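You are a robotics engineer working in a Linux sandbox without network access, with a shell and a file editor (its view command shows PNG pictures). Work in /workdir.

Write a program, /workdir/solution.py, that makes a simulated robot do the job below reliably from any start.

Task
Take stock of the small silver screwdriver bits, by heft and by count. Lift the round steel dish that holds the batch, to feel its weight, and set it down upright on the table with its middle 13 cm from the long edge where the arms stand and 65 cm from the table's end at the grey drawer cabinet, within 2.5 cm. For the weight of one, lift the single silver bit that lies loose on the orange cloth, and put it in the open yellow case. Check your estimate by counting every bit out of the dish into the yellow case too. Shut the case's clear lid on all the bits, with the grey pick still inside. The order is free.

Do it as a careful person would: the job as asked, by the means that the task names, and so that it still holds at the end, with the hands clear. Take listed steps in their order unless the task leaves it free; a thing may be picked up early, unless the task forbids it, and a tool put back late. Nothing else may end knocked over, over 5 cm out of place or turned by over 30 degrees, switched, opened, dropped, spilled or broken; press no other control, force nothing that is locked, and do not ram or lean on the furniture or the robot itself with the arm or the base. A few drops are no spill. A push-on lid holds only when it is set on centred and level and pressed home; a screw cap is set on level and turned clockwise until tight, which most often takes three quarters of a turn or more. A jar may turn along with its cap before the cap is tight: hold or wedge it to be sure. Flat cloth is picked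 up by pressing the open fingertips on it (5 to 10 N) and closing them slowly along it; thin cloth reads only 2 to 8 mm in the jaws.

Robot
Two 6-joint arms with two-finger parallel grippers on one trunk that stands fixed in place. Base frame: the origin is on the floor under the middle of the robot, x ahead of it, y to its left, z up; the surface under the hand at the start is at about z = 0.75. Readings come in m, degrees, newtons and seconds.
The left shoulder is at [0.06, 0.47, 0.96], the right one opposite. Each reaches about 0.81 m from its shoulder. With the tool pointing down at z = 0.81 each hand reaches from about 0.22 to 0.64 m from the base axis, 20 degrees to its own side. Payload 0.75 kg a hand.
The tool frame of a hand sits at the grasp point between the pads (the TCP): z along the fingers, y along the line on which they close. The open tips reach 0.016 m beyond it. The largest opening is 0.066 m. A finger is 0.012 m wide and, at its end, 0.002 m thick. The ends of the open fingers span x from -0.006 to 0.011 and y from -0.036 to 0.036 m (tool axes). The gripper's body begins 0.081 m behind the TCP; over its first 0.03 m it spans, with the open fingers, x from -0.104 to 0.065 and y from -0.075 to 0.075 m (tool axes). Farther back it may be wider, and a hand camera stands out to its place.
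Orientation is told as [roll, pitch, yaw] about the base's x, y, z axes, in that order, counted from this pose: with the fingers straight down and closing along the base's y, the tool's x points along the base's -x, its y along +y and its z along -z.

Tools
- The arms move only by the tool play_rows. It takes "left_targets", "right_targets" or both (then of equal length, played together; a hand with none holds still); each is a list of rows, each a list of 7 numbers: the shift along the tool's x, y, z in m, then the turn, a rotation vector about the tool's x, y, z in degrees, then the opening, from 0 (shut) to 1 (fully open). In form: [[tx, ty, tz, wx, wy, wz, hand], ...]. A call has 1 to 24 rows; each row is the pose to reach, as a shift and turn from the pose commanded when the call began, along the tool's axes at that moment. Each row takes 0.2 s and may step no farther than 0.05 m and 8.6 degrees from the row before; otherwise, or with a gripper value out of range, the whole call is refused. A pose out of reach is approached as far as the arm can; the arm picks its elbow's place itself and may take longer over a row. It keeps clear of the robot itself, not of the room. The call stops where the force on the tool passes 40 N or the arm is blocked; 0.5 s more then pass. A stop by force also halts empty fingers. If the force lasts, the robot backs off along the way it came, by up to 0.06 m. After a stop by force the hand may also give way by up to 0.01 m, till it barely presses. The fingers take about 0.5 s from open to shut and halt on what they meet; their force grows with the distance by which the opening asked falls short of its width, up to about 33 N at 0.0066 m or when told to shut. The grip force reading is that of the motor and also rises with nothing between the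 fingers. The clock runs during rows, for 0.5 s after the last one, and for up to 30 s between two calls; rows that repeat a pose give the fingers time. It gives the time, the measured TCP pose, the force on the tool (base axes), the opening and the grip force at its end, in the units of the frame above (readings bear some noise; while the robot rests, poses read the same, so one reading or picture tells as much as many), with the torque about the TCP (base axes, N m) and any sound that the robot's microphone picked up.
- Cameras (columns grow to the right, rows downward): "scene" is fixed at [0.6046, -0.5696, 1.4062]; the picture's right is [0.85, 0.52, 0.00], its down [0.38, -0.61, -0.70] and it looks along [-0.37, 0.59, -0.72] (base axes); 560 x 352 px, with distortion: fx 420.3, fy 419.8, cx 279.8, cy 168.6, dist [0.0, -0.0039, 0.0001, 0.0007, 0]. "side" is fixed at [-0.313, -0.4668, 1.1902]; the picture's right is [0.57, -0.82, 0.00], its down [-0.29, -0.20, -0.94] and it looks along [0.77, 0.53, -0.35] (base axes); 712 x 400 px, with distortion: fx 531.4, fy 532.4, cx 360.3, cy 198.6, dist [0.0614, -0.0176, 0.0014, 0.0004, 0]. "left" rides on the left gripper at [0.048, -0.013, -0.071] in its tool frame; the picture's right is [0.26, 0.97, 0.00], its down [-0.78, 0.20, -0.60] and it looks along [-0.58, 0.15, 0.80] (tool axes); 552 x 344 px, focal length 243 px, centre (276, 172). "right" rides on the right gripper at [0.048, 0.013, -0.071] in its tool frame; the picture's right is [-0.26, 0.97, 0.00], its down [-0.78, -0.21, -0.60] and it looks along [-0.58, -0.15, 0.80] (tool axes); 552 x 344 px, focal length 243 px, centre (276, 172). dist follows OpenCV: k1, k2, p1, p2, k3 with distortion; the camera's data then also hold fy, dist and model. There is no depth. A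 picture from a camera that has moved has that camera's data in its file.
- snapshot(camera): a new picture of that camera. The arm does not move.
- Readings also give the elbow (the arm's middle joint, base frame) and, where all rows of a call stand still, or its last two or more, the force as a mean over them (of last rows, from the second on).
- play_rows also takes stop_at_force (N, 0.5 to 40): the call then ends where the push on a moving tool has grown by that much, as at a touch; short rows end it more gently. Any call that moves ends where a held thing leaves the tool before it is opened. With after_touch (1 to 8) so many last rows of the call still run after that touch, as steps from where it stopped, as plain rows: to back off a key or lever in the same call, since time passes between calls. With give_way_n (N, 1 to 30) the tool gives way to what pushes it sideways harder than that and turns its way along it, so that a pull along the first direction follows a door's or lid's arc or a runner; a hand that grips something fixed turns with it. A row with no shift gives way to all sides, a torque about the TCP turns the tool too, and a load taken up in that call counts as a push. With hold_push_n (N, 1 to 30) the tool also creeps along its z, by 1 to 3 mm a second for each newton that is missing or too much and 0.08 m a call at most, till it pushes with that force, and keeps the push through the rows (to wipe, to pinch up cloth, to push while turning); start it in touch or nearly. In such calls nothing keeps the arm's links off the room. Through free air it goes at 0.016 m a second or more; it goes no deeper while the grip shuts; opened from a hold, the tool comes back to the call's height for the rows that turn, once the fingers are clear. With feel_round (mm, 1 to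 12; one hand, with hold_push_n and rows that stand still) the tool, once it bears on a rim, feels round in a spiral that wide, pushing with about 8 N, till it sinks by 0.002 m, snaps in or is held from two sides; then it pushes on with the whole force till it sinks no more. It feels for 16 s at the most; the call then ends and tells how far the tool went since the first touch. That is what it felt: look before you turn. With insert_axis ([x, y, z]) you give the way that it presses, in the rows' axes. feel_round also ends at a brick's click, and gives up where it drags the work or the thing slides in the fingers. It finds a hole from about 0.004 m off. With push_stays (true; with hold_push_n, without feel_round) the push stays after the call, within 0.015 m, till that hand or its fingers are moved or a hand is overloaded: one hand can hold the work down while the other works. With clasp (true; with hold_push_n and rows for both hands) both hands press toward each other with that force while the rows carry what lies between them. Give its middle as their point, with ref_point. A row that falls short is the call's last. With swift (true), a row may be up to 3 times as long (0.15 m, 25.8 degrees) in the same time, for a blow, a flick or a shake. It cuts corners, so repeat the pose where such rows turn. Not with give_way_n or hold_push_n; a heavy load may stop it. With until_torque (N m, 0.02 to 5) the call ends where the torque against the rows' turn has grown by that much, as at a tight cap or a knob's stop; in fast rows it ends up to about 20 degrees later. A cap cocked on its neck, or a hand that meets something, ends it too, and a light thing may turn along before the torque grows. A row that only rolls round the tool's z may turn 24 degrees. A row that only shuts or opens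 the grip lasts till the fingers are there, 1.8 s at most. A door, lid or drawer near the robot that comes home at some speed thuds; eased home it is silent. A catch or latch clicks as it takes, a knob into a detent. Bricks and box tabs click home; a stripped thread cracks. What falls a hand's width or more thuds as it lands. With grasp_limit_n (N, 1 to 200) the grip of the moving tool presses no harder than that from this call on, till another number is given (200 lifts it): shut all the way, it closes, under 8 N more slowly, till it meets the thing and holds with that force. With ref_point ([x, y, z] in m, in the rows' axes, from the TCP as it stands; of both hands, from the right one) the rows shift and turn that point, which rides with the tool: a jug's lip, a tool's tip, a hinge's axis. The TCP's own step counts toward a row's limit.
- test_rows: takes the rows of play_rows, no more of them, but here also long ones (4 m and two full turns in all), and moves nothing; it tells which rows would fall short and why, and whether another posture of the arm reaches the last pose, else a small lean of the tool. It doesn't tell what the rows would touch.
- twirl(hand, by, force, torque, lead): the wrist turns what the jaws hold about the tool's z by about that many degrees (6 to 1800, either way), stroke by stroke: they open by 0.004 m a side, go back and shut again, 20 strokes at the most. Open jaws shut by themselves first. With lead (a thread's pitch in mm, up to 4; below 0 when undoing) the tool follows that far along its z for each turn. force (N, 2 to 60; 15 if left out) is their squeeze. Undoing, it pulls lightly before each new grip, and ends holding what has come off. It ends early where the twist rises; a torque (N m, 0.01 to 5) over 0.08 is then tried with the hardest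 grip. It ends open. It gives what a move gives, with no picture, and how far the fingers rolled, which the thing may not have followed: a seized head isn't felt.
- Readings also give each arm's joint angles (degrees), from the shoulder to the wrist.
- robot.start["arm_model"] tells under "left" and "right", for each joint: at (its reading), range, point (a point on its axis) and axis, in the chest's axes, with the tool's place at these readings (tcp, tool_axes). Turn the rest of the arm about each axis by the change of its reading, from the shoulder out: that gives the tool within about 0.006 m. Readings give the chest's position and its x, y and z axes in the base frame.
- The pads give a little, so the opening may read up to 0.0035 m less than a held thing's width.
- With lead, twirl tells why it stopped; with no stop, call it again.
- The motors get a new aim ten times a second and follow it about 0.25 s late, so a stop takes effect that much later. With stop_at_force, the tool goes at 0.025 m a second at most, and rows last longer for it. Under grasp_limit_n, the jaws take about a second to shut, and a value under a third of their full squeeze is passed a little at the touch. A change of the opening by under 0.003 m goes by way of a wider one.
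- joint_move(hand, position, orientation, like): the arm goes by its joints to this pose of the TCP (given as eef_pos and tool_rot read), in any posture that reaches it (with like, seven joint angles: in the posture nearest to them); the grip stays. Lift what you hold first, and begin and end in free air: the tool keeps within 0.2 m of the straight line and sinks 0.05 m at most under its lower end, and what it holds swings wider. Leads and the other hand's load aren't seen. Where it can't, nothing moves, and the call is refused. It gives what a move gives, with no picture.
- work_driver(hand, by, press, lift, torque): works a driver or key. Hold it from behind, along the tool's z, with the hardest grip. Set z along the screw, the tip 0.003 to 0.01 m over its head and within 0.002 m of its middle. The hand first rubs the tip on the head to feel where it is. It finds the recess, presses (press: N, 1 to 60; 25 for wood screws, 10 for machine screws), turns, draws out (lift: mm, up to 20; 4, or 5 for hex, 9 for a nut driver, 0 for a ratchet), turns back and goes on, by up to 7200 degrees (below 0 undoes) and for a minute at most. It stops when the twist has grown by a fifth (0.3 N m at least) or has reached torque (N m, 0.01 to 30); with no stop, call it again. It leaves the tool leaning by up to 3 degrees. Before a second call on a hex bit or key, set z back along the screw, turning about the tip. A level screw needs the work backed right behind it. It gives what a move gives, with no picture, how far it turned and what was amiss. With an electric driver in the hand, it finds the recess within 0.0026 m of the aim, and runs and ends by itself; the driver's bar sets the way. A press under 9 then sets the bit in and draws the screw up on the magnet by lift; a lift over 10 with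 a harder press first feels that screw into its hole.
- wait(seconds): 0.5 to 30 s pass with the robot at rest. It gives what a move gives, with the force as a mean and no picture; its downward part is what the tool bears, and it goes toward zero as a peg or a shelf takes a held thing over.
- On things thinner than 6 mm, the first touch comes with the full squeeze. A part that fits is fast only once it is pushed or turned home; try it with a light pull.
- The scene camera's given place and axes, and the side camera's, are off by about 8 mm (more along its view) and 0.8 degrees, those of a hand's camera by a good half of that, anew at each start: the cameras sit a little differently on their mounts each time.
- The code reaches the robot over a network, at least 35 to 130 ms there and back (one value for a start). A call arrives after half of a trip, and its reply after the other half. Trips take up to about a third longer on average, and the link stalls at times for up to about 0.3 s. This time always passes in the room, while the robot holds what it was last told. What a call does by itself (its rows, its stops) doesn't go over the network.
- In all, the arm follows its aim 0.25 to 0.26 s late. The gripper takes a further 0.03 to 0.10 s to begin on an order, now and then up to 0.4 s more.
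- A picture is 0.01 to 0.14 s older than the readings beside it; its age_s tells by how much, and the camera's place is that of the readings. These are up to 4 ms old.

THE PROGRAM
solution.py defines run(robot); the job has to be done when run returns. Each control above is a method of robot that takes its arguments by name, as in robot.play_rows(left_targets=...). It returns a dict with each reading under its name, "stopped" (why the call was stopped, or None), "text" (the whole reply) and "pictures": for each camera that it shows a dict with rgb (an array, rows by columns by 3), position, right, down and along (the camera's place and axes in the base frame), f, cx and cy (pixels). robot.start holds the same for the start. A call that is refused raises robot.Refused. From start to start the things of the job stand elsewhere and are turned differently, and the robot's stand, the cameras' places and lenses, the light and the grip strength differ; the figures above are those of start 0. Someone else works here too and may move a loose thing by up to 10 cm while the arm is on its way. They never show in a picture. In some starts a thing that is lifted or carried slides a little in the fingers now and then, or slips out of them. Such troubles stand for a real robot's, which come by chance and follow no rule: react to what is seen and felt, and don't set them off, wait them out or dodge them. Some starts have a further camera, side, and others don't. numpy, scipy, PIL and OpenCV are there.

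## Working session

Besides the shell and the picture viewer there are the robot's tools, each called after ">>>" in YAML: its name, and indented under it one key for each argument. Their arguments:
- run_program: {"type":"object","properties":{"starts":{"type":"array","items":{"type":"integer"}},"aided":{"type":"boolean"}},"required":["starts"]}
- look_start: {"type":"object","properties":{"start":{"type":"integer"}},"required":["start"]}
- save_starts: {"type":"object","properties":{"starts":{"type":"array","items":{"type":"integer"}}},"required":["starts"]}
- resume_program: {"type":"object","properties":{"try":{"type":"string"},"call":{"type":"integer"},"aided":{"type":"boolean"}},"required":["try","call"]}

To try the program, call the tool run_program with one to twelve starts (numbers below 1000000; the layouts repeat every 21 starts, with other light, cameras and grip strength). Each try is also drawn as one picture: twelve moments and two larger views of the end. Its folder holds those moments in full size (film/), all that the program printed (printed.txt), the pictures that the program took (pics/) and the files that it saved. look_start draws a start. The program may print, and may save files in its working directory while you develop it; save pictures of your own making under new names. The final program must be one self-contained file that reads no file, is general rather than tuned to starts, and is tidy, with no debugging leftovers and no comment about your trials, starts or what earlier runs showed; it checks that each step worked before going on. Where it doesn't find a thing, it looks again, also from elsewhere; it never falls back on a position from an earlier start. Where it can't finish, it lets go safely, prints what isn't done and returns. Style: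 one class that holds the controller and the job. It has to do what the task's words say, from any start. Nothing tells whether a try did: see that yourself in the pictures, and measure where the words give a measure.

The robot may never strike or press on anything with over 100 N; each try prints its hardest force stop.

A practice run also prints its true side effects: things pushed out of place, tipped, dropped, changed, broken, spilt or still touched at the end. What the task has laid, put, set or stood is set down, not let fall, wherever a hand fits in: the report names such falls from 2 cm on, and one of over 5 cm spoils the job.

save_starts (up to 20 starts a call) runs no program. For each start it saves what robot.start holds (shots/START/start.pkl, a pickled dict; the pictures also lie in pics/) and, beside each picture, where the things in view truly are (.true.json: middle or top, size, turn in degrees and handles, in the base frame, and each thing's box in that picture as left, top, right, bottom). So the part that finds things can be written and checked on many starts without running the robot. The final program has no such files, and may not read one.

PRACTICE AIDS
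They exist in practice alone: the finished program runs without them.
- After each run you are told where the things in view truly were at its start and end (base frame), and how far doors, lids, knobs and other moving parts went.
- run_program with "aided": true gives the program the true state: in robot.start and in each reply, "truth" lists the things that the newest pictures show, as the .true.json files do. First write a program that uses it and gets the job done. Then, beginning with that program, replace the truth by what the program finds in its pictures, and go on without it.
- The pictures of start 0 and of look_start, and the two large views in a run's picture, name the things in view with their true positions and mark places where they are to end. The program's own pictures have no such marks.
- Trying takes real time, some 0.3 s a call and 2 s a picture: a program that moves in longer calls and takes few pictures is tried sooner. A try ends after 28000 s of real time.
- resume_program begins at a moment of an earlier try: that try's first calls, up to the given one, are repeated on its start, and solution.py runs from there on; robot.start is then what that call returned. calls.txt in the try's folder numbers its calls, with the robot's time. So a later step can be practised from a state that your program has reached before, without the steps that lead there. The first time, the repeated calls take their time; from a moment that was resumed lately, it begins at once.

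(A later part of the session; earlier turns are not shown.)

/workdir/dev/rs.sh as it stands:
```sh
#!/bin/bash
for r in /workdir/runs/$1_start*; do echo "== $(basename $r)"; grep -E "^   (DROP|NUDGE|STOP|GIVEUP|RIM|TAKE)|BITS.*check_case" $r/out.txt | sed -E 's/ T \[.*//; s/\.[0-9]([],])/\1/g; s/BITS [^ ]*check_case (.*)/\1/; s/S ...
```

>>> run_program:
  starts: [0,2,8,13,14]
  aided: true

```text
start 0: the program ran to its end; ended at 2046 s after 1009 calls; force stops 0; side effects: none; picture: runs/026_start0/film.png
truly, at the start (base frame, m): steel parts dish middle [0.38, -0.25, 0.771], turned -90.0 degrees; orange work table top [0.69, 0.372, 0.75], turned -90.0 degrees; driver bit middle [0.316, -0.03, 0.752], turned -90.0 degrees; yellow bit case middle [0.399, -0.06, 0.756], turned -90.0 degrees; driver bit middle [0.396, -0.235, 0.766], turned -90.0 degrees; driver bit middle [0.366, -0.265, 0.766], turned -90.0 degrees; bit case lid middle [0.465, -0.06, 0.786], turned to 125.3 degrees (shut 0.0, open 180.0); plastic opening pick middle [0.393, -0.019, 0.755], turned -90.0 degrees; blue parts tray middle [0.62, -0.27, 0.759], turned -87.0 degrees
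truly, at the end (base frame, m): steel parts dish middle [0.369, 0.089, 0.78], turned -105.0 degrees; orange work table top [0.69, 0.372, 0.75], turned -90.0 degrees; driver bit middle [0.38, -0.049, 0.756], turned 177.0 degrees; yellow bit case middle [0.394, -0.02, 0.756], turned -94.0 degrees; driver bit middle [0.38, -0.07, 0.756], turned 176.0 degrees; driver bit middle [0.395, 0.027, 0.757], turned -46.0 degrees; bit case lid middle [0.395, -0.02, 0.766], turned to -0.0 degrees (shut 0.0, open 180.0); dryer heat switch middle [0.599, 0.487, 0.798], slid to -0.0 (shut 0.0, open 0.009); dryer power switch middle [0.626, 0.483, 0.808], slid to -0.0 (shut 0.0, open 0.009); blue parts tray middle [0.62, -0.27, 0.759], turned -87.0 degrees; dusting brush middle [0.644, -0.47, 0.754], turned -6.0 degrees
truly, parts that move: bit case lid turns from 0 (shut) to 180 (open) degrees: 125.3 at the start, -0 to 141.5 on the way, -0 at the end; dryer heat switch slides from 0 (shut) to 9 (open) mm: -0 at the start, -0 to -0 on the way, -0 at the end; socket box switch turns from -12 (shut) to 12 (open) degrees: 12 at the start, 12 to 12 on the way, 12 at the end; dryer power switch slides from 0 (shut) to 9 (open) mm: -0 at the start, -0 to -0 on the way, -0 at the end; tweezers leg turns from 0 (shut) to 5 (open) degrees: -0 at the start, -0 to -0 on the way, -0 at the end; silver laptop lid turns from 0 (shut) to 130 (open) degrees: -0 at the start, -0 to -0 on the way, -0 at the end
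One bit weighs 0.4 N; the joints tell no finer than about 1 N.
slipped at 40 stow_loose_bit/fetch_from_cloth/ferry
giveup: it was not found or not held
Not done: putting the loose bit in the case (it was not found or not held).
giveup: it was not found or not held
The dish with its batch weighs about 2.8 N.
slipped at 596 count_out/ferry
slipped at 622 count_out/ferry
By count the batch is 3 bits; 3 bits in all are seen in the case.
giveup: the dish cannot be made out
Not done: setting the dish in its place (the dish is nowhere to be seen).
giveup: the dish is nowhere to be seen

start 2: the program ran to its end; ended at 1399 s after 743 calls; force stops 0; side effects: bit case was pushed out of place; picture: runs/026_start2/film.png
truly, at the start (base frame, m): steel parts dish middle [0.33, -0.15, 0.771], turned -90.0 degrees; driver bit middle [0.266, 0.07, 0.752], turned -90.0 degrees; yellow bit case middle [0.349, 0.04, 0.756], turned -90.0 degrees; driver bit middle [0.346, -0.135, 0.766], turned -90.0 degrees; driver bit middle [0.316, -0.165, 0.766], turned -90.0 degrees; bit case lid middle [0.415, 0.04, 0.786], turned to 125.3 degrees (shut 0.0, open 180.0); plastic opening pick middle [0.343, 0.081, 0.755], turned -90.0 degrees; blue parts tray middle [0.57, -0.17, 0.759], turned -87.0 degrees; hair dryer cord middle [0.576, 0.208, 0.756]; dusting brush middle [0.594, -0.369, 0.754], turned -6.0 degrees
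truly, at the end (base frame, m): steel parts dish middle [0.315, 0.195, 0.771], turned -99.0 degrees; driver bit middle [0.325, 0.046, 0.756], turned 97.0 degrees; yellow bit case middle [0.297, 0.056, 0.756], turned 9.0 degrees; driver bit middle [0.311, 0.248, 0.766], turned -179.0 degrees; driver bit middle [0.347, 0.05, 0.756], turned -84.0 degrees; bit case lid middle [0.297, 0.057, 0.766], turned to -0.0 degrees (shut 0.0, open 180.0); dusting brush middle [0.594, -0.369, 0.754], turned -6.0 degrees; hair dryer cord middle [0.576, 0.208, 0.756]; hair dryer middle [0.595, 0.631, 0.792], turned -99.0 degrees; plastic opening pick middle [0.25, 0.063, 0.755], turned -14.0 degrees
truly, parts that move: bit case lid turns from 0 (shut) to 180 (open) degrees: 125.3 at the start, 0 to 140.8 on the way, -0 at the end; dryer heat switch slides from 0 (shut) to 9 (open) mm: -0 at the start, -0 to -0 on the way, -0 at the end; dryer power switch slides from 0 (shut) to 9 (open) mm: -0 at the start, -0 to -0 on the way, -0 at the end; socket box switch turns from -12 (shut) to 12 (open) degrees: 12 at the start, 12 to 12 on the way, 12 at the end; silver laptop lid turns from 0 (shut) to 130 (open) degrees: -0 at the start, -0 to -0 on the way, -0 at the end; tweezers leg turns from 0 (shut) to 5 (open) degrees: -0 at the start, -0 to -0 on the way, -0 at the end
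One bit weighs 0.0 N; the joints tell no finer than about 1 N.
slipped at 40 stow_loose_bit/fetch_from_cloth/ferry
One bit weighs 0.0 N; the joints tell no finer than about 1 N.
giveup: the case is not under the hand
One bit weighs 2.2 N; the joints tell no finer than about 1 N.
The dish with its batch weighs about 2.7 N.
slipped at 520 count_out/ferry
By count the batch is 2 bits; 2 bits in all are seen in the case.
Not done: 1 of the bits could not be found again.

start 8: the program ran to its end; ended at 498 s after 289 calls; force stops 0; side effects: none; picture: runs/026_start8/film.png
truly, at the start (base frame, m): steel parts dish middle [0.33, -0.1, 0.771], turned -90.0 degrees; driver bit middle [0.266, 0.12, 0.752], turned -90.0 degrees; yellow bit case middle [0.349, 0.09, 0.756], turned -90.0 degrees; driver bit middle [0.346, -0.085, 0.766], turned -90.0 degrees; driver bit middle [0.316, -0.115, 0.766], turned -90.0 degrees; bit case lid middle [0.415, 0.09, 0.786], turned to 125.3 degrees (shut 0.0, open 180.0); plastic opening pick middle [0.343, 0.131, 0.755], turned -90.0 degrees; hair dryer cord middle [0.576, 0.258, 0.756]; blue parts tray middle [0.57, -0.12, 0.759], turned -87.0 degrees
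truly, at the end (base frame, m): steel parts dish middle [0.323, 0.255, 0.771], turned -89.0 degrees; driver bit middle [0.347, 0.067, 0.756], turned 7.0 degrees; yellow bit case middle [0.351, 0.094, 0.756], turned -92.0 degrees; driver bit middle [0.34, 0.046, 0.756], turned -2.0 degrees; driver bit middle [0.332, 0.099, 0.756], turned -56.0 degrees; bit case lid middle [0.352, 0.094, 0.766], turned to 0.1 degrees (shut 0.0, open 180.0); plastic opening pick middle [0.345, 0.136, 0.755], turned -92.0 degrees; hair dryer cord middle [0.576, 0.258, 0.756]; dusting brush middle [0.594, -0.319, 0.754], turned -6.0 degrees
truly, parts that move: bit case lid turns from 0 (shut) to 180 (open) degrees: 125.3 at the start, 0.1 to 132.1 on the way, 0.1 at the end; dryer heat switch slides from 0 (shut) to 9 (open) mm: -0 at the start, -0 to -0 on the way, -0 at the end; socket box switch turns from -12 (shut) to 12 (open) degrees: 12 at the start, 12 to 12 on the way, 12 at the end
One bit weighs 0.0 N; the joints tell no finer than about 1 N.
slipped at 40 stow_loose_bit/fetch_from_cloth/ferry
One bit weighs 0.0 N; the joints tell no finer than about 1 N.
The dish with its batch weighs about 3.2 N.
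slipped at 131 count_out/ferry
slipped at 157 count_out/ferry
By count the batch is 2 bits; 3 bits in all are seen in the case.

start 13: the program ran to its end; ended at 869 s after 483 calls; force stops 0; side effects: none; picture: runs/026_start13/film.png
truly, at the start (base frame, m): steel parts dish middle [0.38, -0.15, 0.771], turned -90.0 degrees; orange work table top [0.69, 0.472, 0.75], turned -90.0 degrees; driver bit middle [0.316, 0.07, 0.752], turned -90.0 degrees; yellow bit case middle [0.399, 0.04, 0.756], turned -90.0 degrees; driver bit middle [0.396, -0.135, 0.766], turned -90.0 degrees; driver bit middle [0.366, -0.165, 0.766], turned -90.0 degrees; bit case lid middle [0.465, 0.04, 0.786], turned to 125.3 degrees (shut 0.0, open 180.0); plastic opening pick middle [0.393, 0.081, 0.755], turned -90.0 degrees; hair dryer cord middle [0.626, 0.208, 0.756]; blue parts tray middle [0.62, -0.17, 0.759], turned -87.0 degrees
truly, at the end (base frame, m): steel parts dish middle [0.373, 0.199, 0.771], turned -87.0 degrees; orange work table top [0.69, 0.472, 0.75], turned -90.0 degrees; driver bit middle [0.381, 0.077, 0.757], turned -73.0 degrees; yellow bit case middle [0.399, 0.032, 0.756], turned -87.0 degrees; driver bit middle [0.392, -0.018, 0.756], turned 11.0 degrees; driver bit middle [0.387, 0.004, 0.756], turned 6.0 degrees; bit case lid middle [0.4, 0.032, 0.766], turned to 0.1 degrees (shut 0.0, open 180.0); dryer heat switch middle [0.599, 0.587, 0.798], slid to -0.0 (shut 0.0, open 0.009); dryer power switch middle [0.626, 0.583, 0.808], slid to -0.0 (shut 0.0, open 0.009); plastic opening pick middle [0.39, 0.072, 0.755], turned -86.0 degrees; dusting brush middle [0.644, -0.37, 0.754], turned -6.0 degrees
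truly, parts that move: bit case lid turns from 0 (shut) to 180 (open) degrees: 125.3 at the start, 0.1 to 135.3 on the way, 0.1 at the end; dryer heat switch slides from 0 (shut) to 9 (open) mm: -0 at the start, -0 to -0 on the way, -0 at the end; dryer power switch slides from 0 (shut) to 9 (open) mm: -0 at the start, -0 to -0 on the way, -0 at the end; socket box switch turns from -12 (shut) to 12 (open) degrees: 12 at the start, 12 to 12 on the way, 12 at the end; silver laptop lid turns from 0 (shut) to 130 (open) degrees: -0 at the start, -0 to -0 on the way, -0 at the end
One bit weighs 0.0 N; the joints tell no finer than about 1 N.
slipped at 59 stow_loose_bit/fetch_from_cloth/ferry
The dish with its batch weighs about 2.8 N.
slipped at 109 count_out/ferry
slipped at 153 count_out/ferry
By count the batch is 2 bits; 3 bits in all are seen in the case.

start 14: the program ran to its end; ended at 415 s after 248 calls; force stops 0; side effects: none; picture: runs/026_start14/film.png
truly, at the start (base frame, m): steel parts dish middle [0.33, -0.25, 0.771], turned -90.0 degrees; orange work table top [0.64, 0.373, 0.75], turned -90.0 degrees; driver bit middle [0.266, -0.03, 0.752], turned -90.0 degrees; yellow bit case middle [0.349, -0.06, 0.756], turned -90.0 degrees; driver bit middle [0.346, -0.235, 0.766], turned -90.0 degrees; driver bit middle [0.316, -0.265, 0.766], turned -90.0 degrees; bit case lid middle [0.415, -0.06, 0.786], turned to 125.3 degrees (shut 0.0, open 180.0); plastic opening pick middle [0.343, -0.019, 0.755], turned -90.0 degrees; hair dryer cord middle [0.576, 0.108, 0.756]; blue parts tray middle [0.57, -0.27, 0.759], turned -87.0 degrees; dusting brush middle [0.594, -0.469, 0.754], turned -6.0 degrees; spare memory module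 middle [0.73, -0.39, 0.752], turned -102.0 degrees
truly, at the end (base frame, m): steel parts dish middle [0.325, 0.101, 0.771], turned -99.0 degrees; orange work table top [0.64, 0.373, 0.75], turned -90.0 degrees; driver bit middle [0.334, -0.093, 0.756], turned 178.0 degrees; yellow bit case middle [0.346, -0.065, 0.756], turned -89.0 degrees; driver bit middle [0.317, -0.086, 0.756], turned -88.0 degrees; driver bit middle [0.324, -0.044, 0.756], turned -68.0 degrees; bit case lid middle [0.347, -0.065, 0.766], turned to 0.0 degrees (shut 0.0, open 180.0); dryer heat switch middle [0.549, 0.487, 0.798], slid to -0.0 (shut 0.0, open 0.009); dryer power switch middle [0.576, 0.483, 0.808], slid to -0.0 (shut 0.0, open 0.009); dusting brush middle [0.594, -0.469, 0.754], turned -6.0 degrees; blue parts tray middle [0.57, -0.27, 0.759], turned -87.0 degrees; hair dryer middle [0.595, 0.531, 0.792], turned -99.0 degrees
truly, parts that move: bit case lid turns from 0 (shut) to 180 (open) degrees: 125.3 at the start, 0 to 125.9 on the way, 0 at the end; dryer heat switch slides from 0 (shut) to 9 (open) mm: -0 at the start, -0 to -0 on the way, -0 at the end; dryer power switch slides from 0 (shut) to 9 (open) mm: -0 at the start, -0 to -0 on the way, -0 at the end; socket box switch turns from -12 (shut) to 12 (open) degrees: 12 at the start, 12 to 12 on the way, 12 at the end
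One bit weighs 0.0 N; the joints tell no finer than about 1 N.
slipped at 38 stow_loose_bit/fetch_from_cloth/ferry
One bit weighs 0.0 N; the joints tell no finer than about 1 N.
The dish with its batch weighs about 3.0 N.
slipped at 115 count_out/ferry
slipped at 141 count_out/ferry
By count the batch is 2 bits; 3 bits in all are seen in the case.
```

```bash
cd /workdir && dev/rs.sh 026
```

```text
== 026_start0
T; DROP wall -40 -39; -; n=0 | NUDGE cloth [-39, -42] [-0, 0]; GIVEUP Traceback (most recent call last):; F; GIVEUP Traceback (most recent call last):; T; T; DROP wall -41 34; -; n=0 | T; DROP rim -8 61; -; n=1 | NUDGE cloth [-42, 37] [-0, -0]; NUDGE cloth [-45, 25] [-0, -0]; F; NUDGE cloth [-43, -59] [-23, -9]; T; -; n=2 | NUDGE cloth [-45, 16] [-0, -0]; T; -; n=3 | T; GIVEUP Traceback (most recent call last):; T; GIVEUP Traceback (most recent call last):; 
== 026_start13
F; T; DROP rim -16 57; -; n=1 | T; T; DROP wall -43 -4; RIM [-21, 63]; NUDGE rim [-21, 63] [0, -0]; -; n=1 | T; DROP wall -42 -40; -; n=1 | NUDGE cloth [-40, -43] [-0, 0]; NUDGE cloth [-43, -5] [-0, 0]; F; NUDGE cloth [-44, -39] [-0, 0]; F; NUDGE cloth [-46, -14] [-0, 0]; F; T; -; n=2 | T; -; n=3 | 
== 026_start14
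T; DROP rim 0 62; -; n=0 | T; -; n=1 | T; T; DROP rim -32 -23; -; n=2 | T; DROP rim -33 26; -; n=3 | T; 
== 026_start2
T; DROP wall -43 -23; -; n=0 | NUDGE cloth [-39, -24] [-0, -0]; T; GIVEUP Traceback (most recent call last):; F; NUDGE cloth [-40, 4] [0, -0]; F; NUDGE cloth [-40, 5] [1, -25]; T; -; n=1 | T; T; -; n=1 | T; DROP rim -26 -42; RIM [-32, -62]; NUDGE rim [-32, -62] [-0, 0]; RIM [-34, -55]; NUDGE rim [-34, -55] [-0, 0]; -; n=2 | F; T; 
== 026_start8
T; DROP wall -20 -69; -; n=0 | NUDGE cloth [-17, -68] [0, -25]; T; -; n=1 | T; T; DROP wall -40 -9; -; n=1 | T; DROP rim -30 9; -; n=1 | NUDGE cloth [-40, -11] [-0, 0]; NUDGE cloth [-41, -10] [-0, 0]; T; -; n=3 | 
```

```bash
cd /workdir && for s in 2 8 13; do echo "== $s"; grep -E "nudge|NUDGE|TAKE" runs/026_start$s/out.txt | sed -E 's#[a-z_/]*ferry/##; s/ t [0-9.]+ to//; s/ Fz.*//; s/dish \[.*//' | awk '/NUDGE/{n++} n<2' | grep -v -E "^[0-9]+ nudge/hover/travel" | sed -n 1,24p | cut -c1-120 | awk 'NR<=2 || /LOOK|NUDGE|TAKE|nudge [lr]/ || (/touch_down/ && ++k%6==3)'; done; grep -A12 -m1 "NUDGE" runs/026_start2/out.txt | sed -E 's#[a-z_/]*ferry/##; s/ Fz.*//' | cut -c1-170 | sed -n '3,5p;9,13p'; grep -m3 "RIM" runs/026_start2/out.txt runs/026_start8/out.txt | cut -c1-140
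```

```text
== 2
   TAKE True 0.0032
50 nudge/hover l LOOK  case [345.7, 40.9] 0.2 T[349.0, 40.0] 
55 nudge l [302.7, 16.3, 803.0] [0.0, 0.0, 0.0] err [-2.0, 0.5, -3.2] gap 0.0528
   NUDGE cloth [-39.9, -24.4] [-0.0, -0.0]
   TAKE True 0.002
   TAKE False 0.0
274 nudge/hover l LOOK  case [299.3, 45.6] 92.5 T[302.0, 46.0] 
276 nudge/touch_down l [297.0, 2.5, 759.0] [92.0, 0.0, 0.0] err [0.5, -3.4, 2.5] gap 0.044
282 nudge/touch_down l [297.0, 2.5, 747.9] [92.0, 0.0, 0.0] err [4.2, -0.4, 4.9] gap 0.044
287 nudge l [297.0, 2.5, 803.0] [92.0, 0.0, 0.0] err [-0.5, 1.1, -1.2] gap 0.008
== 8
   TAKE True 0.0032
52 nudge/hover l LOOK  case [353.4, 88.5] 0.2 T[349.0, 90.0] 
56 nudge/touch_down l [336.0, 16.1, 762.8] [90.0, 0.0, 0.0] err [-1.5, 1.7, -4.5] gap 0.0439
60 nudge l [336.1, -8.9, 762.0] [90.0, 0.0, 0.0] err [-1.4, -0.3, -1.0] gap 0.0266
61 nudge l [336.1, -8.9, 752.0] [90.0, 0.0, 0.0] err [-0.2, -0.6, -0.0] gap 0.0266
63 nudge l [336.1, -8.9, 803.0] [90.0, -1.0, 2.0] err [-0.6, 0.4, -1.6] gap 0.0349
   NUDGE cloth [-17.7, -68.7] [0.1, -25.0]
   TAKE True 0.0029
   TAKE True 0.0036
   TAKE True 0.0032
   TAKE True 0.0032
181 nudge/hover l LOOK  case [353.2, 94.3] -0.8 T[349.0, 94.0] 
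186 nudge l [310.1, 83.2, 803.0] [-1.0, 0.0, 0.0] err [-2.6, 2.0, -9.0] gap 0.0533
== 13
   TAKE False 0.0
   TAKE True 0.0029
   TAKE True 0.0033
   TAKE True 0.0031
117 check_case/nudge/hover l LOOK  case [389.9, 38.9] 0.0 T[398.0, 41.0] 
121 check_case/nudge/touch_down l [368.9, 100.6, 772.4] [-90.0, 0.0, 0.0] err [-1.7, 1.4, -3.4] gap 0.0198
126 check_case/nudge l [368.9, 100.6, 803.0] [-90.0, 0.0, 0.0] err [-0.1, 1.3, -0.4] gap 0.0079
   NUDGE rim [-21.0, 63.0] [0.0, -0.0]
   TAKE True 0.0031
185 nudge/hover l LOOK  case [390.0, 39.9] -0.2 T[397.0, 41.0] 
190 nudge l [346.8, -3.2, 803.0] [-0.0, -2.0, -1.0] err [-1.7, 3.1, -11.3] gap 0.0517
57 pick/line_up/hover l LOOK  case [345.2, 41.9] 0.1 T[347.0, 44.0] dish [325.3, -148.2] T[330.0, -150.0] 
   BITS pick/line_up [(306.0, 14.0, 90, 0.24)] T [[308.0, 13.0, 752.0], [346.0, -135.0, 766.0], [316.0, -165.0, 766.0]]
58 pick/weigh l t 95.9 to [299.8, 15.0, 801.2] [-98.0, 0.0, -0.0] err [-0.6, 1.3, -0.8] gap 0.0656
63 pick/touch_down l t 102.8 to [300.5, 14.0, 763.8] [-90.0, 0.0, 0.0] err [-0.5, 2.7, -3.5] gap 0.0176
64 pick/touch_down l t 103.9 to [300.5, 14.0, 757.8] [-90.0, 0.0, 0.0] err [2.0, -2.5, 1.8] gap 0.0176
65 pick/touch_down l t 105.1 to [300.5, 14.0, 753.8] [-90.0, 0.0, 0.0] err [1.7, -2.3, 5.6] gap 0.0178
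66 pick/touch_down l t 106.3 to [300.5, 14.0, 752.8] [-90.0, 0.0, 0.0] err [1.6, -2.2, 6.7] gap 0.0178
67 pick/touch_down l t 107.4 to [300.5, 14.0, 751.8] [-90.0, 0.0, 0.0] err [1.6, -2.2, 7.5] gap 0.0176
runs/026_start2/out.txt:   RIM None T [[309.0, 13.0, 752.0], [346.0, -135.0, 766.0], [316.0, -165.0, 766.0]]
runs/026_start2/out.txt:   RIM None T [[325.0, 37.0, 756.0], [346.0, -135.0, 766.0], [316.0, -165.0, 766.0]]
runs/026_start2/out.txt:   RIM None T [[324.0, 37.0, 756.0], [363.0, -50.0, 766.0], [347.0, 39.0, 756.0]]
runs/026_start8/out.txt:   RIM None T [[336.0, 22.0, 752.0], [346.0, -85.0, 766.0], [316.0, -115.0, 766.0]]
runs/026_start8/out.txt:   RIM None T [[346.0, 68.0, 756.0], [346.0, -86.0, 766.0], [316.0, -116.0, 766.0]]
runs/026_start8/out.txt:   RIM None T [[346.0, 68.0, 756.0], [308.0, 80.0, 752.0], [309.0, 240.0, 766.0]]
```

```bash
cd /workdir && wc -l src/*.py && cat mk.sh && cat src/a_head.py
```

```text
  256 src/a_head.py
  481 src/b_core.py
   77 src/c_bits.py
  510 src/d_job.py
 1324 total
#!/bin/bash
cd /workdir
if [ "$1" = final ]; then cat src/*.py > solution.py
elif [ "$1" = harness ]; then (cat src/*.py dev/wrap.py dev/harness.py; echo "$2") > solution.py
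else cat src/*.py dev/wrap.py > solution.py; fi
python3 -c "import ast;ast.parse(open('/workdir/solution.py').read())" && wc -l solution.py
"""Take stock of the screwdriver bits: heft the dish and one bit, count all bits into the case, shut it.

The hand cameras do all the finding. Every picture is matched against the outlines of the table, the case and
the dish; a Kalman filter turns these matches into the places of the things and into the errors of each arm's
readings. Poses are those of the middle of the fingertips: [x, y, z, yaw, roll, pitch], in metres and degrees.
"""
from itertools import combinations, cycle, product
from types import SimpleNamespace

import cv2
import numpy as np
from scipy.ndimage import map_coordinates, maximum_filter1d
from scipy.optimize import least_squares
from scipy.spatial.transform import Rotation

# The robot.
HANDS = ("right", "left")
SIDE = {"right": -1.0, "left": 1.0}
JOINTS = [0, 1, 3, 4, 5, 6]
DOWN = np.diag([-1.0, 1.0, -1.0])
TIP = np.array([0.003, 0.0, 0.016])  # middle of the fingertips, tool frame
FULL_GAP = 0.066
FINGER_HULLS = [  # two convex bodies that cover a finger: tool frame, mm, y counted from its pad
    [(9, 0, 16), (-1.4, 0, 16), (-25, 6, -53), (20, 31, -47), (25, 6, -51)],
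    [(19, 5, -34), (18, 41, -36), (16, 43, -46), (12, 6, -62), (-18, 52, -72), (-27, 7, -54), (-10, 8, -40)]]
WRIST_TO_TIP = 0.216
PLATE_X, PLATE_Z = 0.185, 0.835  # front edge and top of the plate that bears the arms
PARKED = {hand: np.array([0.29, 0.42 * SIDE[hand], 1.0, 0, 0, 25]) for hand in HANDS}
EASY_STRETCH, STRETCH = 0.55, 0.588  # wrist from shoulder: beyond the first the hand leans, the second is the limit
JOINT_DRAG = np.radians([0.19, 0.0, 0.35, 0.25, 0.22, 0.2])  # how far a joint trails its command
SHOULDER_LAG = np.radians([[0, 1.7, -0.4, 0, 0.4, 0], [0, -0.5, -0.1, 0, 0.05, 0]])  # rising, sinking

# The things. The case's axes: u towards the hinge, v along it.
TABLE_Z = 0.75
GOAL_ON_TABLE = np.array([0.13, 0.65])
CLOTH_OVERHANG = np.array([0.005, 0.0])
DISH_RADIUS, DISH_RIM_Z, DISH_FLOOR_Z, DISH_FLOOR_RADIUS = 0.075, 0.792, 0.7645, 0.055
DISH_SLANT = 25.0
CASE_HALF, CASE_CORNER, CASE_RIM_Z, CASE_FLOOR_Z = np.array([0.036, 0.0653]), 0.011, 0.761, 0.754
CASE_RIBS = [((-0.030, -0.039), (0.030, -0.039)), ((0.0195, -0.035), (0.0195, 0.027))]
CASE_SLOTS = np.array([(-11.5, -28), (-13, -50), (14.5, -53)]) / 1000
HINGE, LID_LENGTH, LID_DEPTH, LID_OPEN = np.array([0.0375, 0.759]), 0.074, 0.012, 125.0  # u, z; m; m; degrees
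BIT_LENGTH, BIT_WIDTH, BIT_RASTER = 0.028, 0.004, 0.001
LEVEL = {"cloth": TABLE_Z, "dish": DISH_FLOOR_Z, "case": CASE_FLOOR_Z, "rim": CASE_RIM_Z}

# The work.
PICK_GAP, RIM_GAP, EMPTY_GAP = 0.018, 0.03, 0.0012
PICK_SHIFTS = {0: (0, 0.002, -0.002, 0.004, -0.004, 0.0055, -0.0055), 20: (0, 0.003, -0.003), 40: (0,)}  # by skew
NUDGES = {"rim": (-0.0035, 0.02, -0.014), "cloth": (0.007, 0.044, 0.025)}  # beyond the case's outline, gap, shift
RIM_DEPTH, HEFT_LIFT, CARRY_LIFT = 0.02, 0.056, 0.042
BIT_LEVEL, TRAVEL_LEVELS = 0.786, (0.803, 0.835, 0.87, 0.92)
LOOKOUTS = [(0.29, -0.28, 22), (0.34, -0.14, 3), (0.34, 0.05, 3), (0.29, 0.15, 25), (0.29, -0.47, 10),
            (0.25, -0.52, 25), (0.25, -0.3, 30), (0.25, 0.3, 30)]  # x, y, pitch
CASE_VIEWS = [(0, BIT_LEVEL), (0, 0.81), (0, 0.87), (0.07, 0.88), (0.07, 0.93)]  # u, z of the hand that brings a bit
SURE, FAINT, TRACE = 0.26, 0.18, 0.11  # scores of a bit on the cloth
SEARCH_SWINGS = (25, -25, 5, 40, -10, -40, 15)
PICK_RANGE = 0.66
BEHIND_LID = 0.115
GOAL_SLACK = 0.011
UP = np.array([0, 0, 1.0, 0, 0, 0])

# The filter's state: for each arm six joint offsets and the shift and tilt of its base; x, y, yaw of each thing.
STATE = {"right": slice(0, 12), "left": slice(12, 24),
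         "table": slice(24, 27), "case": slice(27, 30), "dish": slice(30, 33)}
ARM_SIGMA = np.r_[np.radians([1.0, 0.4, 0.6, 2.6, 2.2, 2.4]), [0.004] * 3, np.radians([0.3] * 3)]
LOOSE = {"case": [0.1, 0.1, 0.7], "dish": [0.1, 0.1, 0.0001]}  # spread of a thing that may have been moved
VIEW_SIGMA = np.r_[[0.0005] * 3, np.radians([0.13] * 3)]  # what is left to each single picture


class GiveUp(Exception):
    """A step cannot be done."""


class Slipped(Exception):
    """What the fingers held has left them."""


def turn(vector):
    """Rotation matrix of a rotation vector in radians."""
    return cv2.Rodrigues(np.array(vector, float))[0]


def turn_of(matrix):
    return Rotation.from_matrix(matrix).as_rotvec()


def tool_axes(pose):
    return Rotation.from_euler("ZXY", pose[3:6], degrees=True).as_matrix() @ DOWN


def heading(angle):
    return np.array([np.cos(angle), np.sin(angle)])


def to_world(place, points):
    """Points given in the axes of a thing that lies at place = (x, y, yaw), in the base frame."""
    c, s = heading(place[2])
    return np.asarray(points) @ np.array([[c, s], [-s, c]]) + place[:2]


def to_local(place, points):
    c, s = heading(place[2])
    return (np.asarray(points) - place[:2]) @ np.array([[c, -s], [s, c]])


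def at_height(points, z):
    points = np.asarray(points, float)
    return np.concatenate([points, np.full(points.shape[:-1] + (1,), z)], axis=-1)


def wrap(angle, period):
    return (angle + period / 2) % period - period / 2


def outline(thing):
    """Points along a thing's outline in its own axes, their outward normals and their height."""
    if thing == "dish":
        normals = heading(np.linspace(0, 2 * np.pi, 90, endpoint=False)).T
        return DISH_RADIUS * normals, normals, DISH_RIM_Z
    if thing == "table":
        run = np.arange(0.02, 1.1, 0.012)[:, None]
        return (np.vstack([run * [0, 1], run[:60] * [1, 0]]),
                np.array([[-1.0, 0]] * len(run) + [[0, -1.0]] * 60), TABLE_Z)
    core = CASE_HALF - CASE_CORNER
    quarter = ([((core[0], v), (1, 0)) for v in np.linspace(0.016, core[1], 11)]
               + [((u, core[1]), (0, 1)) for u in np.linspace(0.002, core[0], 8)]
               + [(core, heading(a)) for a in np.radians([22, 45, 68])])
    cores, normals = np.vstack([np.array(quarter) * s for s in product((1, -1), repeat=2)]).transpose(1, 0, 2)
    return cores + CASE_CORNER * normals, normals, CASE_RIM_Z


def off_case(points):
    """How far points, given in the case's axes, lie beyond its outline, and the angle of the way outwards."""
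    beyond = points - np.clip(points, CASE_CORNER - CASE_HALF, CASE_HALF - CASE_CORNER)
    return np.linalg.norm(beyond, axis=-1) - CASE_CORNER, np.arctan2(beyond[..., 1], beyond[..., 0])


def finger_edges(gap, side):
    """Start, run and outward sense in the picture of the three edges that outline a finger (tool frame)."""
    near, far = np.array([0.009, side * gap / 2, 0.016]), np.array([-0.0014, side * gap / 2, 0.016])
    return [(near, far - near, -side),
            (far, 0.030 * np.array([-0.352, side * 0.094, -1]), -side),
            (near, 0.022 * np.array([0.173, side * 0.521, -1]), side)]


def hand_points(pose, gap):
    """Points on the fingers and on the gripper's body."""
    finger = np.vstack([np.linspace(*ends, 6) for hull in FINGER_HULLS for ends in combinations(hull, 2)]) / 1000
    finger += [0, gap / 2, 0]
    body = list(product(np.linspace(-0.104, 0.065, 6), np.linspace(-0.075, 0.075, 6), [-0.081]))
    return pose[:3] + (np.vstack([finger, finger * [1, -1, 1], body]) - TIP) @ tool_axes(pose).T


def dish_points(centre, lift):
    """Points on the bottom and the rim of the dish, lifted off the table."""
    circle = outline("dish")[1]
    return np.vstack([at_height(centre + radius * circle, z + lift) for radius, z in
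                      ((0.02, TABLE_Z), (0.04, TABLE_Z), (0.06, TABLE_Z), (DISH_RADIUS, DISH_RIM_Z))])


def rim_pose(hand, centre, azimuth, depth, lift=0.0):
    """Fingertips astride the dish's wall on the side of azimuth, that deep below the rim along the wall."""
    outward, downward = depth * heading(np.radians(DISH_SLANT))[::-1]
    return np.r_[centre + heading(np.radians(azimuth)) * (DISH_RADIUS - 0.001 - outward), DISH_RIM_Z - downward + lift,
                 azimuth - 90 * SIDE[hand], -DISH_SLANT * SIDE[hand], 0]


def lid_push(angle):
    """u and z of the shut fingertips that hold the lid at this angle.

    While the lid leans back, the finger's flank bears on its free edge and rises, so as not to shove the case."""
    cos, sin = heading(np.radians(angle))
    face = HINGE + LID_DEPTH * np.array([sin, cos]) + [0.006, 0]
    if angle < 85:
        return face + np.interp(angle, [0, 85], [0.048, 0.064]) * np.array([-cos, sin])
    overlap = np.interp(angle, [85, LID_OPEN], [0.010, 0.043])
    return face + LID_LENGTH * np.array([-cos, sin]) + overlap * np.array([0.173, -1])


def project(camera, points):
    """Pixel and depth of points; camera holds position, axes (right, down, along as columns), f and centre."""
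    local = (points - camera.position) @ camera.axes
    return camera.centre + camera.f * local[..., :2] / np.maximum(local[..., 2:], 1e-3), local[..., 2]


def sample(image, pixels, outside=0.0):
    return map_coordinates(image, [pixels[..., 1], pixels[..., 0]], order=1, cval=outside, output=np.float32)


def find_edges(image, pixels, normals, window):
    """Along each normal, the place of the steepest fall of the image, and that fall over one pixel."""
    steps = np.arange(-window - 1, window + 1.01, 0.5)
    profile = sample(image, pixels[:, None] + steps[:, None] * normals[:, None], np.nan)
    fall = np.nan_to_num(profile[:, :-2] - profile[:, 2:])
    rows, peak = np.arange(len(fall)), fall[:, 1:-1].argmax(1) + 1
    before, best, after = fall[rows, peak - 1], fall[rows, peak], fall[rows, peak + 1]
    offset = steps[peak + 1] + 0.25 * np.clip((before - after) / np.minimum(before - 2 * best + after, -1e-9), -1, 1)
    return pixels + offset[:, None] * normals, best


def picture_normals(camera, points, tangents):
    """Pixels of points on a curve and the unit normals of the curve's image there."""
    pixels = project(camera, points)[0]
    run = project(camera, points + 1e-4 * tangents)[0] - pixels
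    run /= np.linalg.norm(run, axis=1, keepdims=True) + 1e-12
    return pixels, run[:, ::-1] * [1, -1]


def grid(centre, half, step):
    """A square raster of x, y round centre: rows run along x, columns along y."""
    ticks = np.arange(-round(half / step), round(half / step) + 1) * step
    return np.stack(np.meshgrid(ticks + centre[0], ticks + centre[1], indexing="ij"), axis=-1)


def disc(radius):
    return np.uint8(np.linalg.norm(grid((0, 0), radius, BIT_RASTER), axis=-1) <= radius)


def correlate(image, kernel):
    return cv2.filter2D(np.float32(image), -1, np.float32(kernel), borderType=cv2.BORDER_CONSTANT)


def peak_of(score):
    return np.unravel_index(np.argmax(score), score.shape)


def surroundings(image, size=15):
    return cv2.medianBlur(np.uint8(np.clip(255 * image + 0.5, 0, 255)), size) / np.float32(255)


def bars(places, marks, allowed, least, crowded=False):
    """Bit-sized bars in a raster of marks, best first, as (x, y, angle, score); crowded ones may have neighbours."""
    angles, scores = np.radians(np.arange(0, 180, 7.5)), []
    for angle in angles:
        frame = np.array([0, 0, angle])
        along, across = np.moveaxis(to_local(frame, grid((0, 0), 0.006, BIT_RASTER)), -1, 0)
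        kernel = np.exp(-(across / 0.002) ** 2 - (along / 0.0045) ** 4)
        piece = correlate(marks, kernel / kernel.sum())

        def at(*offsets):
            return [cv2.warpAffine(piece, np.array([[1, 0, -column], [0, 1, -row]]), piece.shape[::-1])
                    for row, column in to_world(frame, offsets) / BIT_RASTER]

        thirds, ends = at((-0.009, 0), (0, 0), (0.009, 0)), at((-0.021, 0), (0.021, 0))
        flanks = [np.mean(at((-0.008, side), (0, side), (0.008, side)), 0) for side in (-0.007, 0.007)]
        clutter = 0.8 * np.min(ends, 0) + np.min(flanks, 0) if crowded else 0.8 * np.max(ends, 0) + np.mean(flanks, 0)
        scores.append((np.min(thirds, 0) + np.mean(thirds, 0)) / 2 - clutter)
    best, angle = np.max(scores, 0) * allowed, angles[np.argmax(scores, 0)]
    found = []
    while best.max() > least and len(found) < 20:
        peak = peak_of(best)
        found.append(np.r_[places[peak], angle[peak], best[peak]])
        best[(np.abs(to_local(found[-1], places)) < [0.019, 0.0055]).all(-1)] = 0
    return found
```

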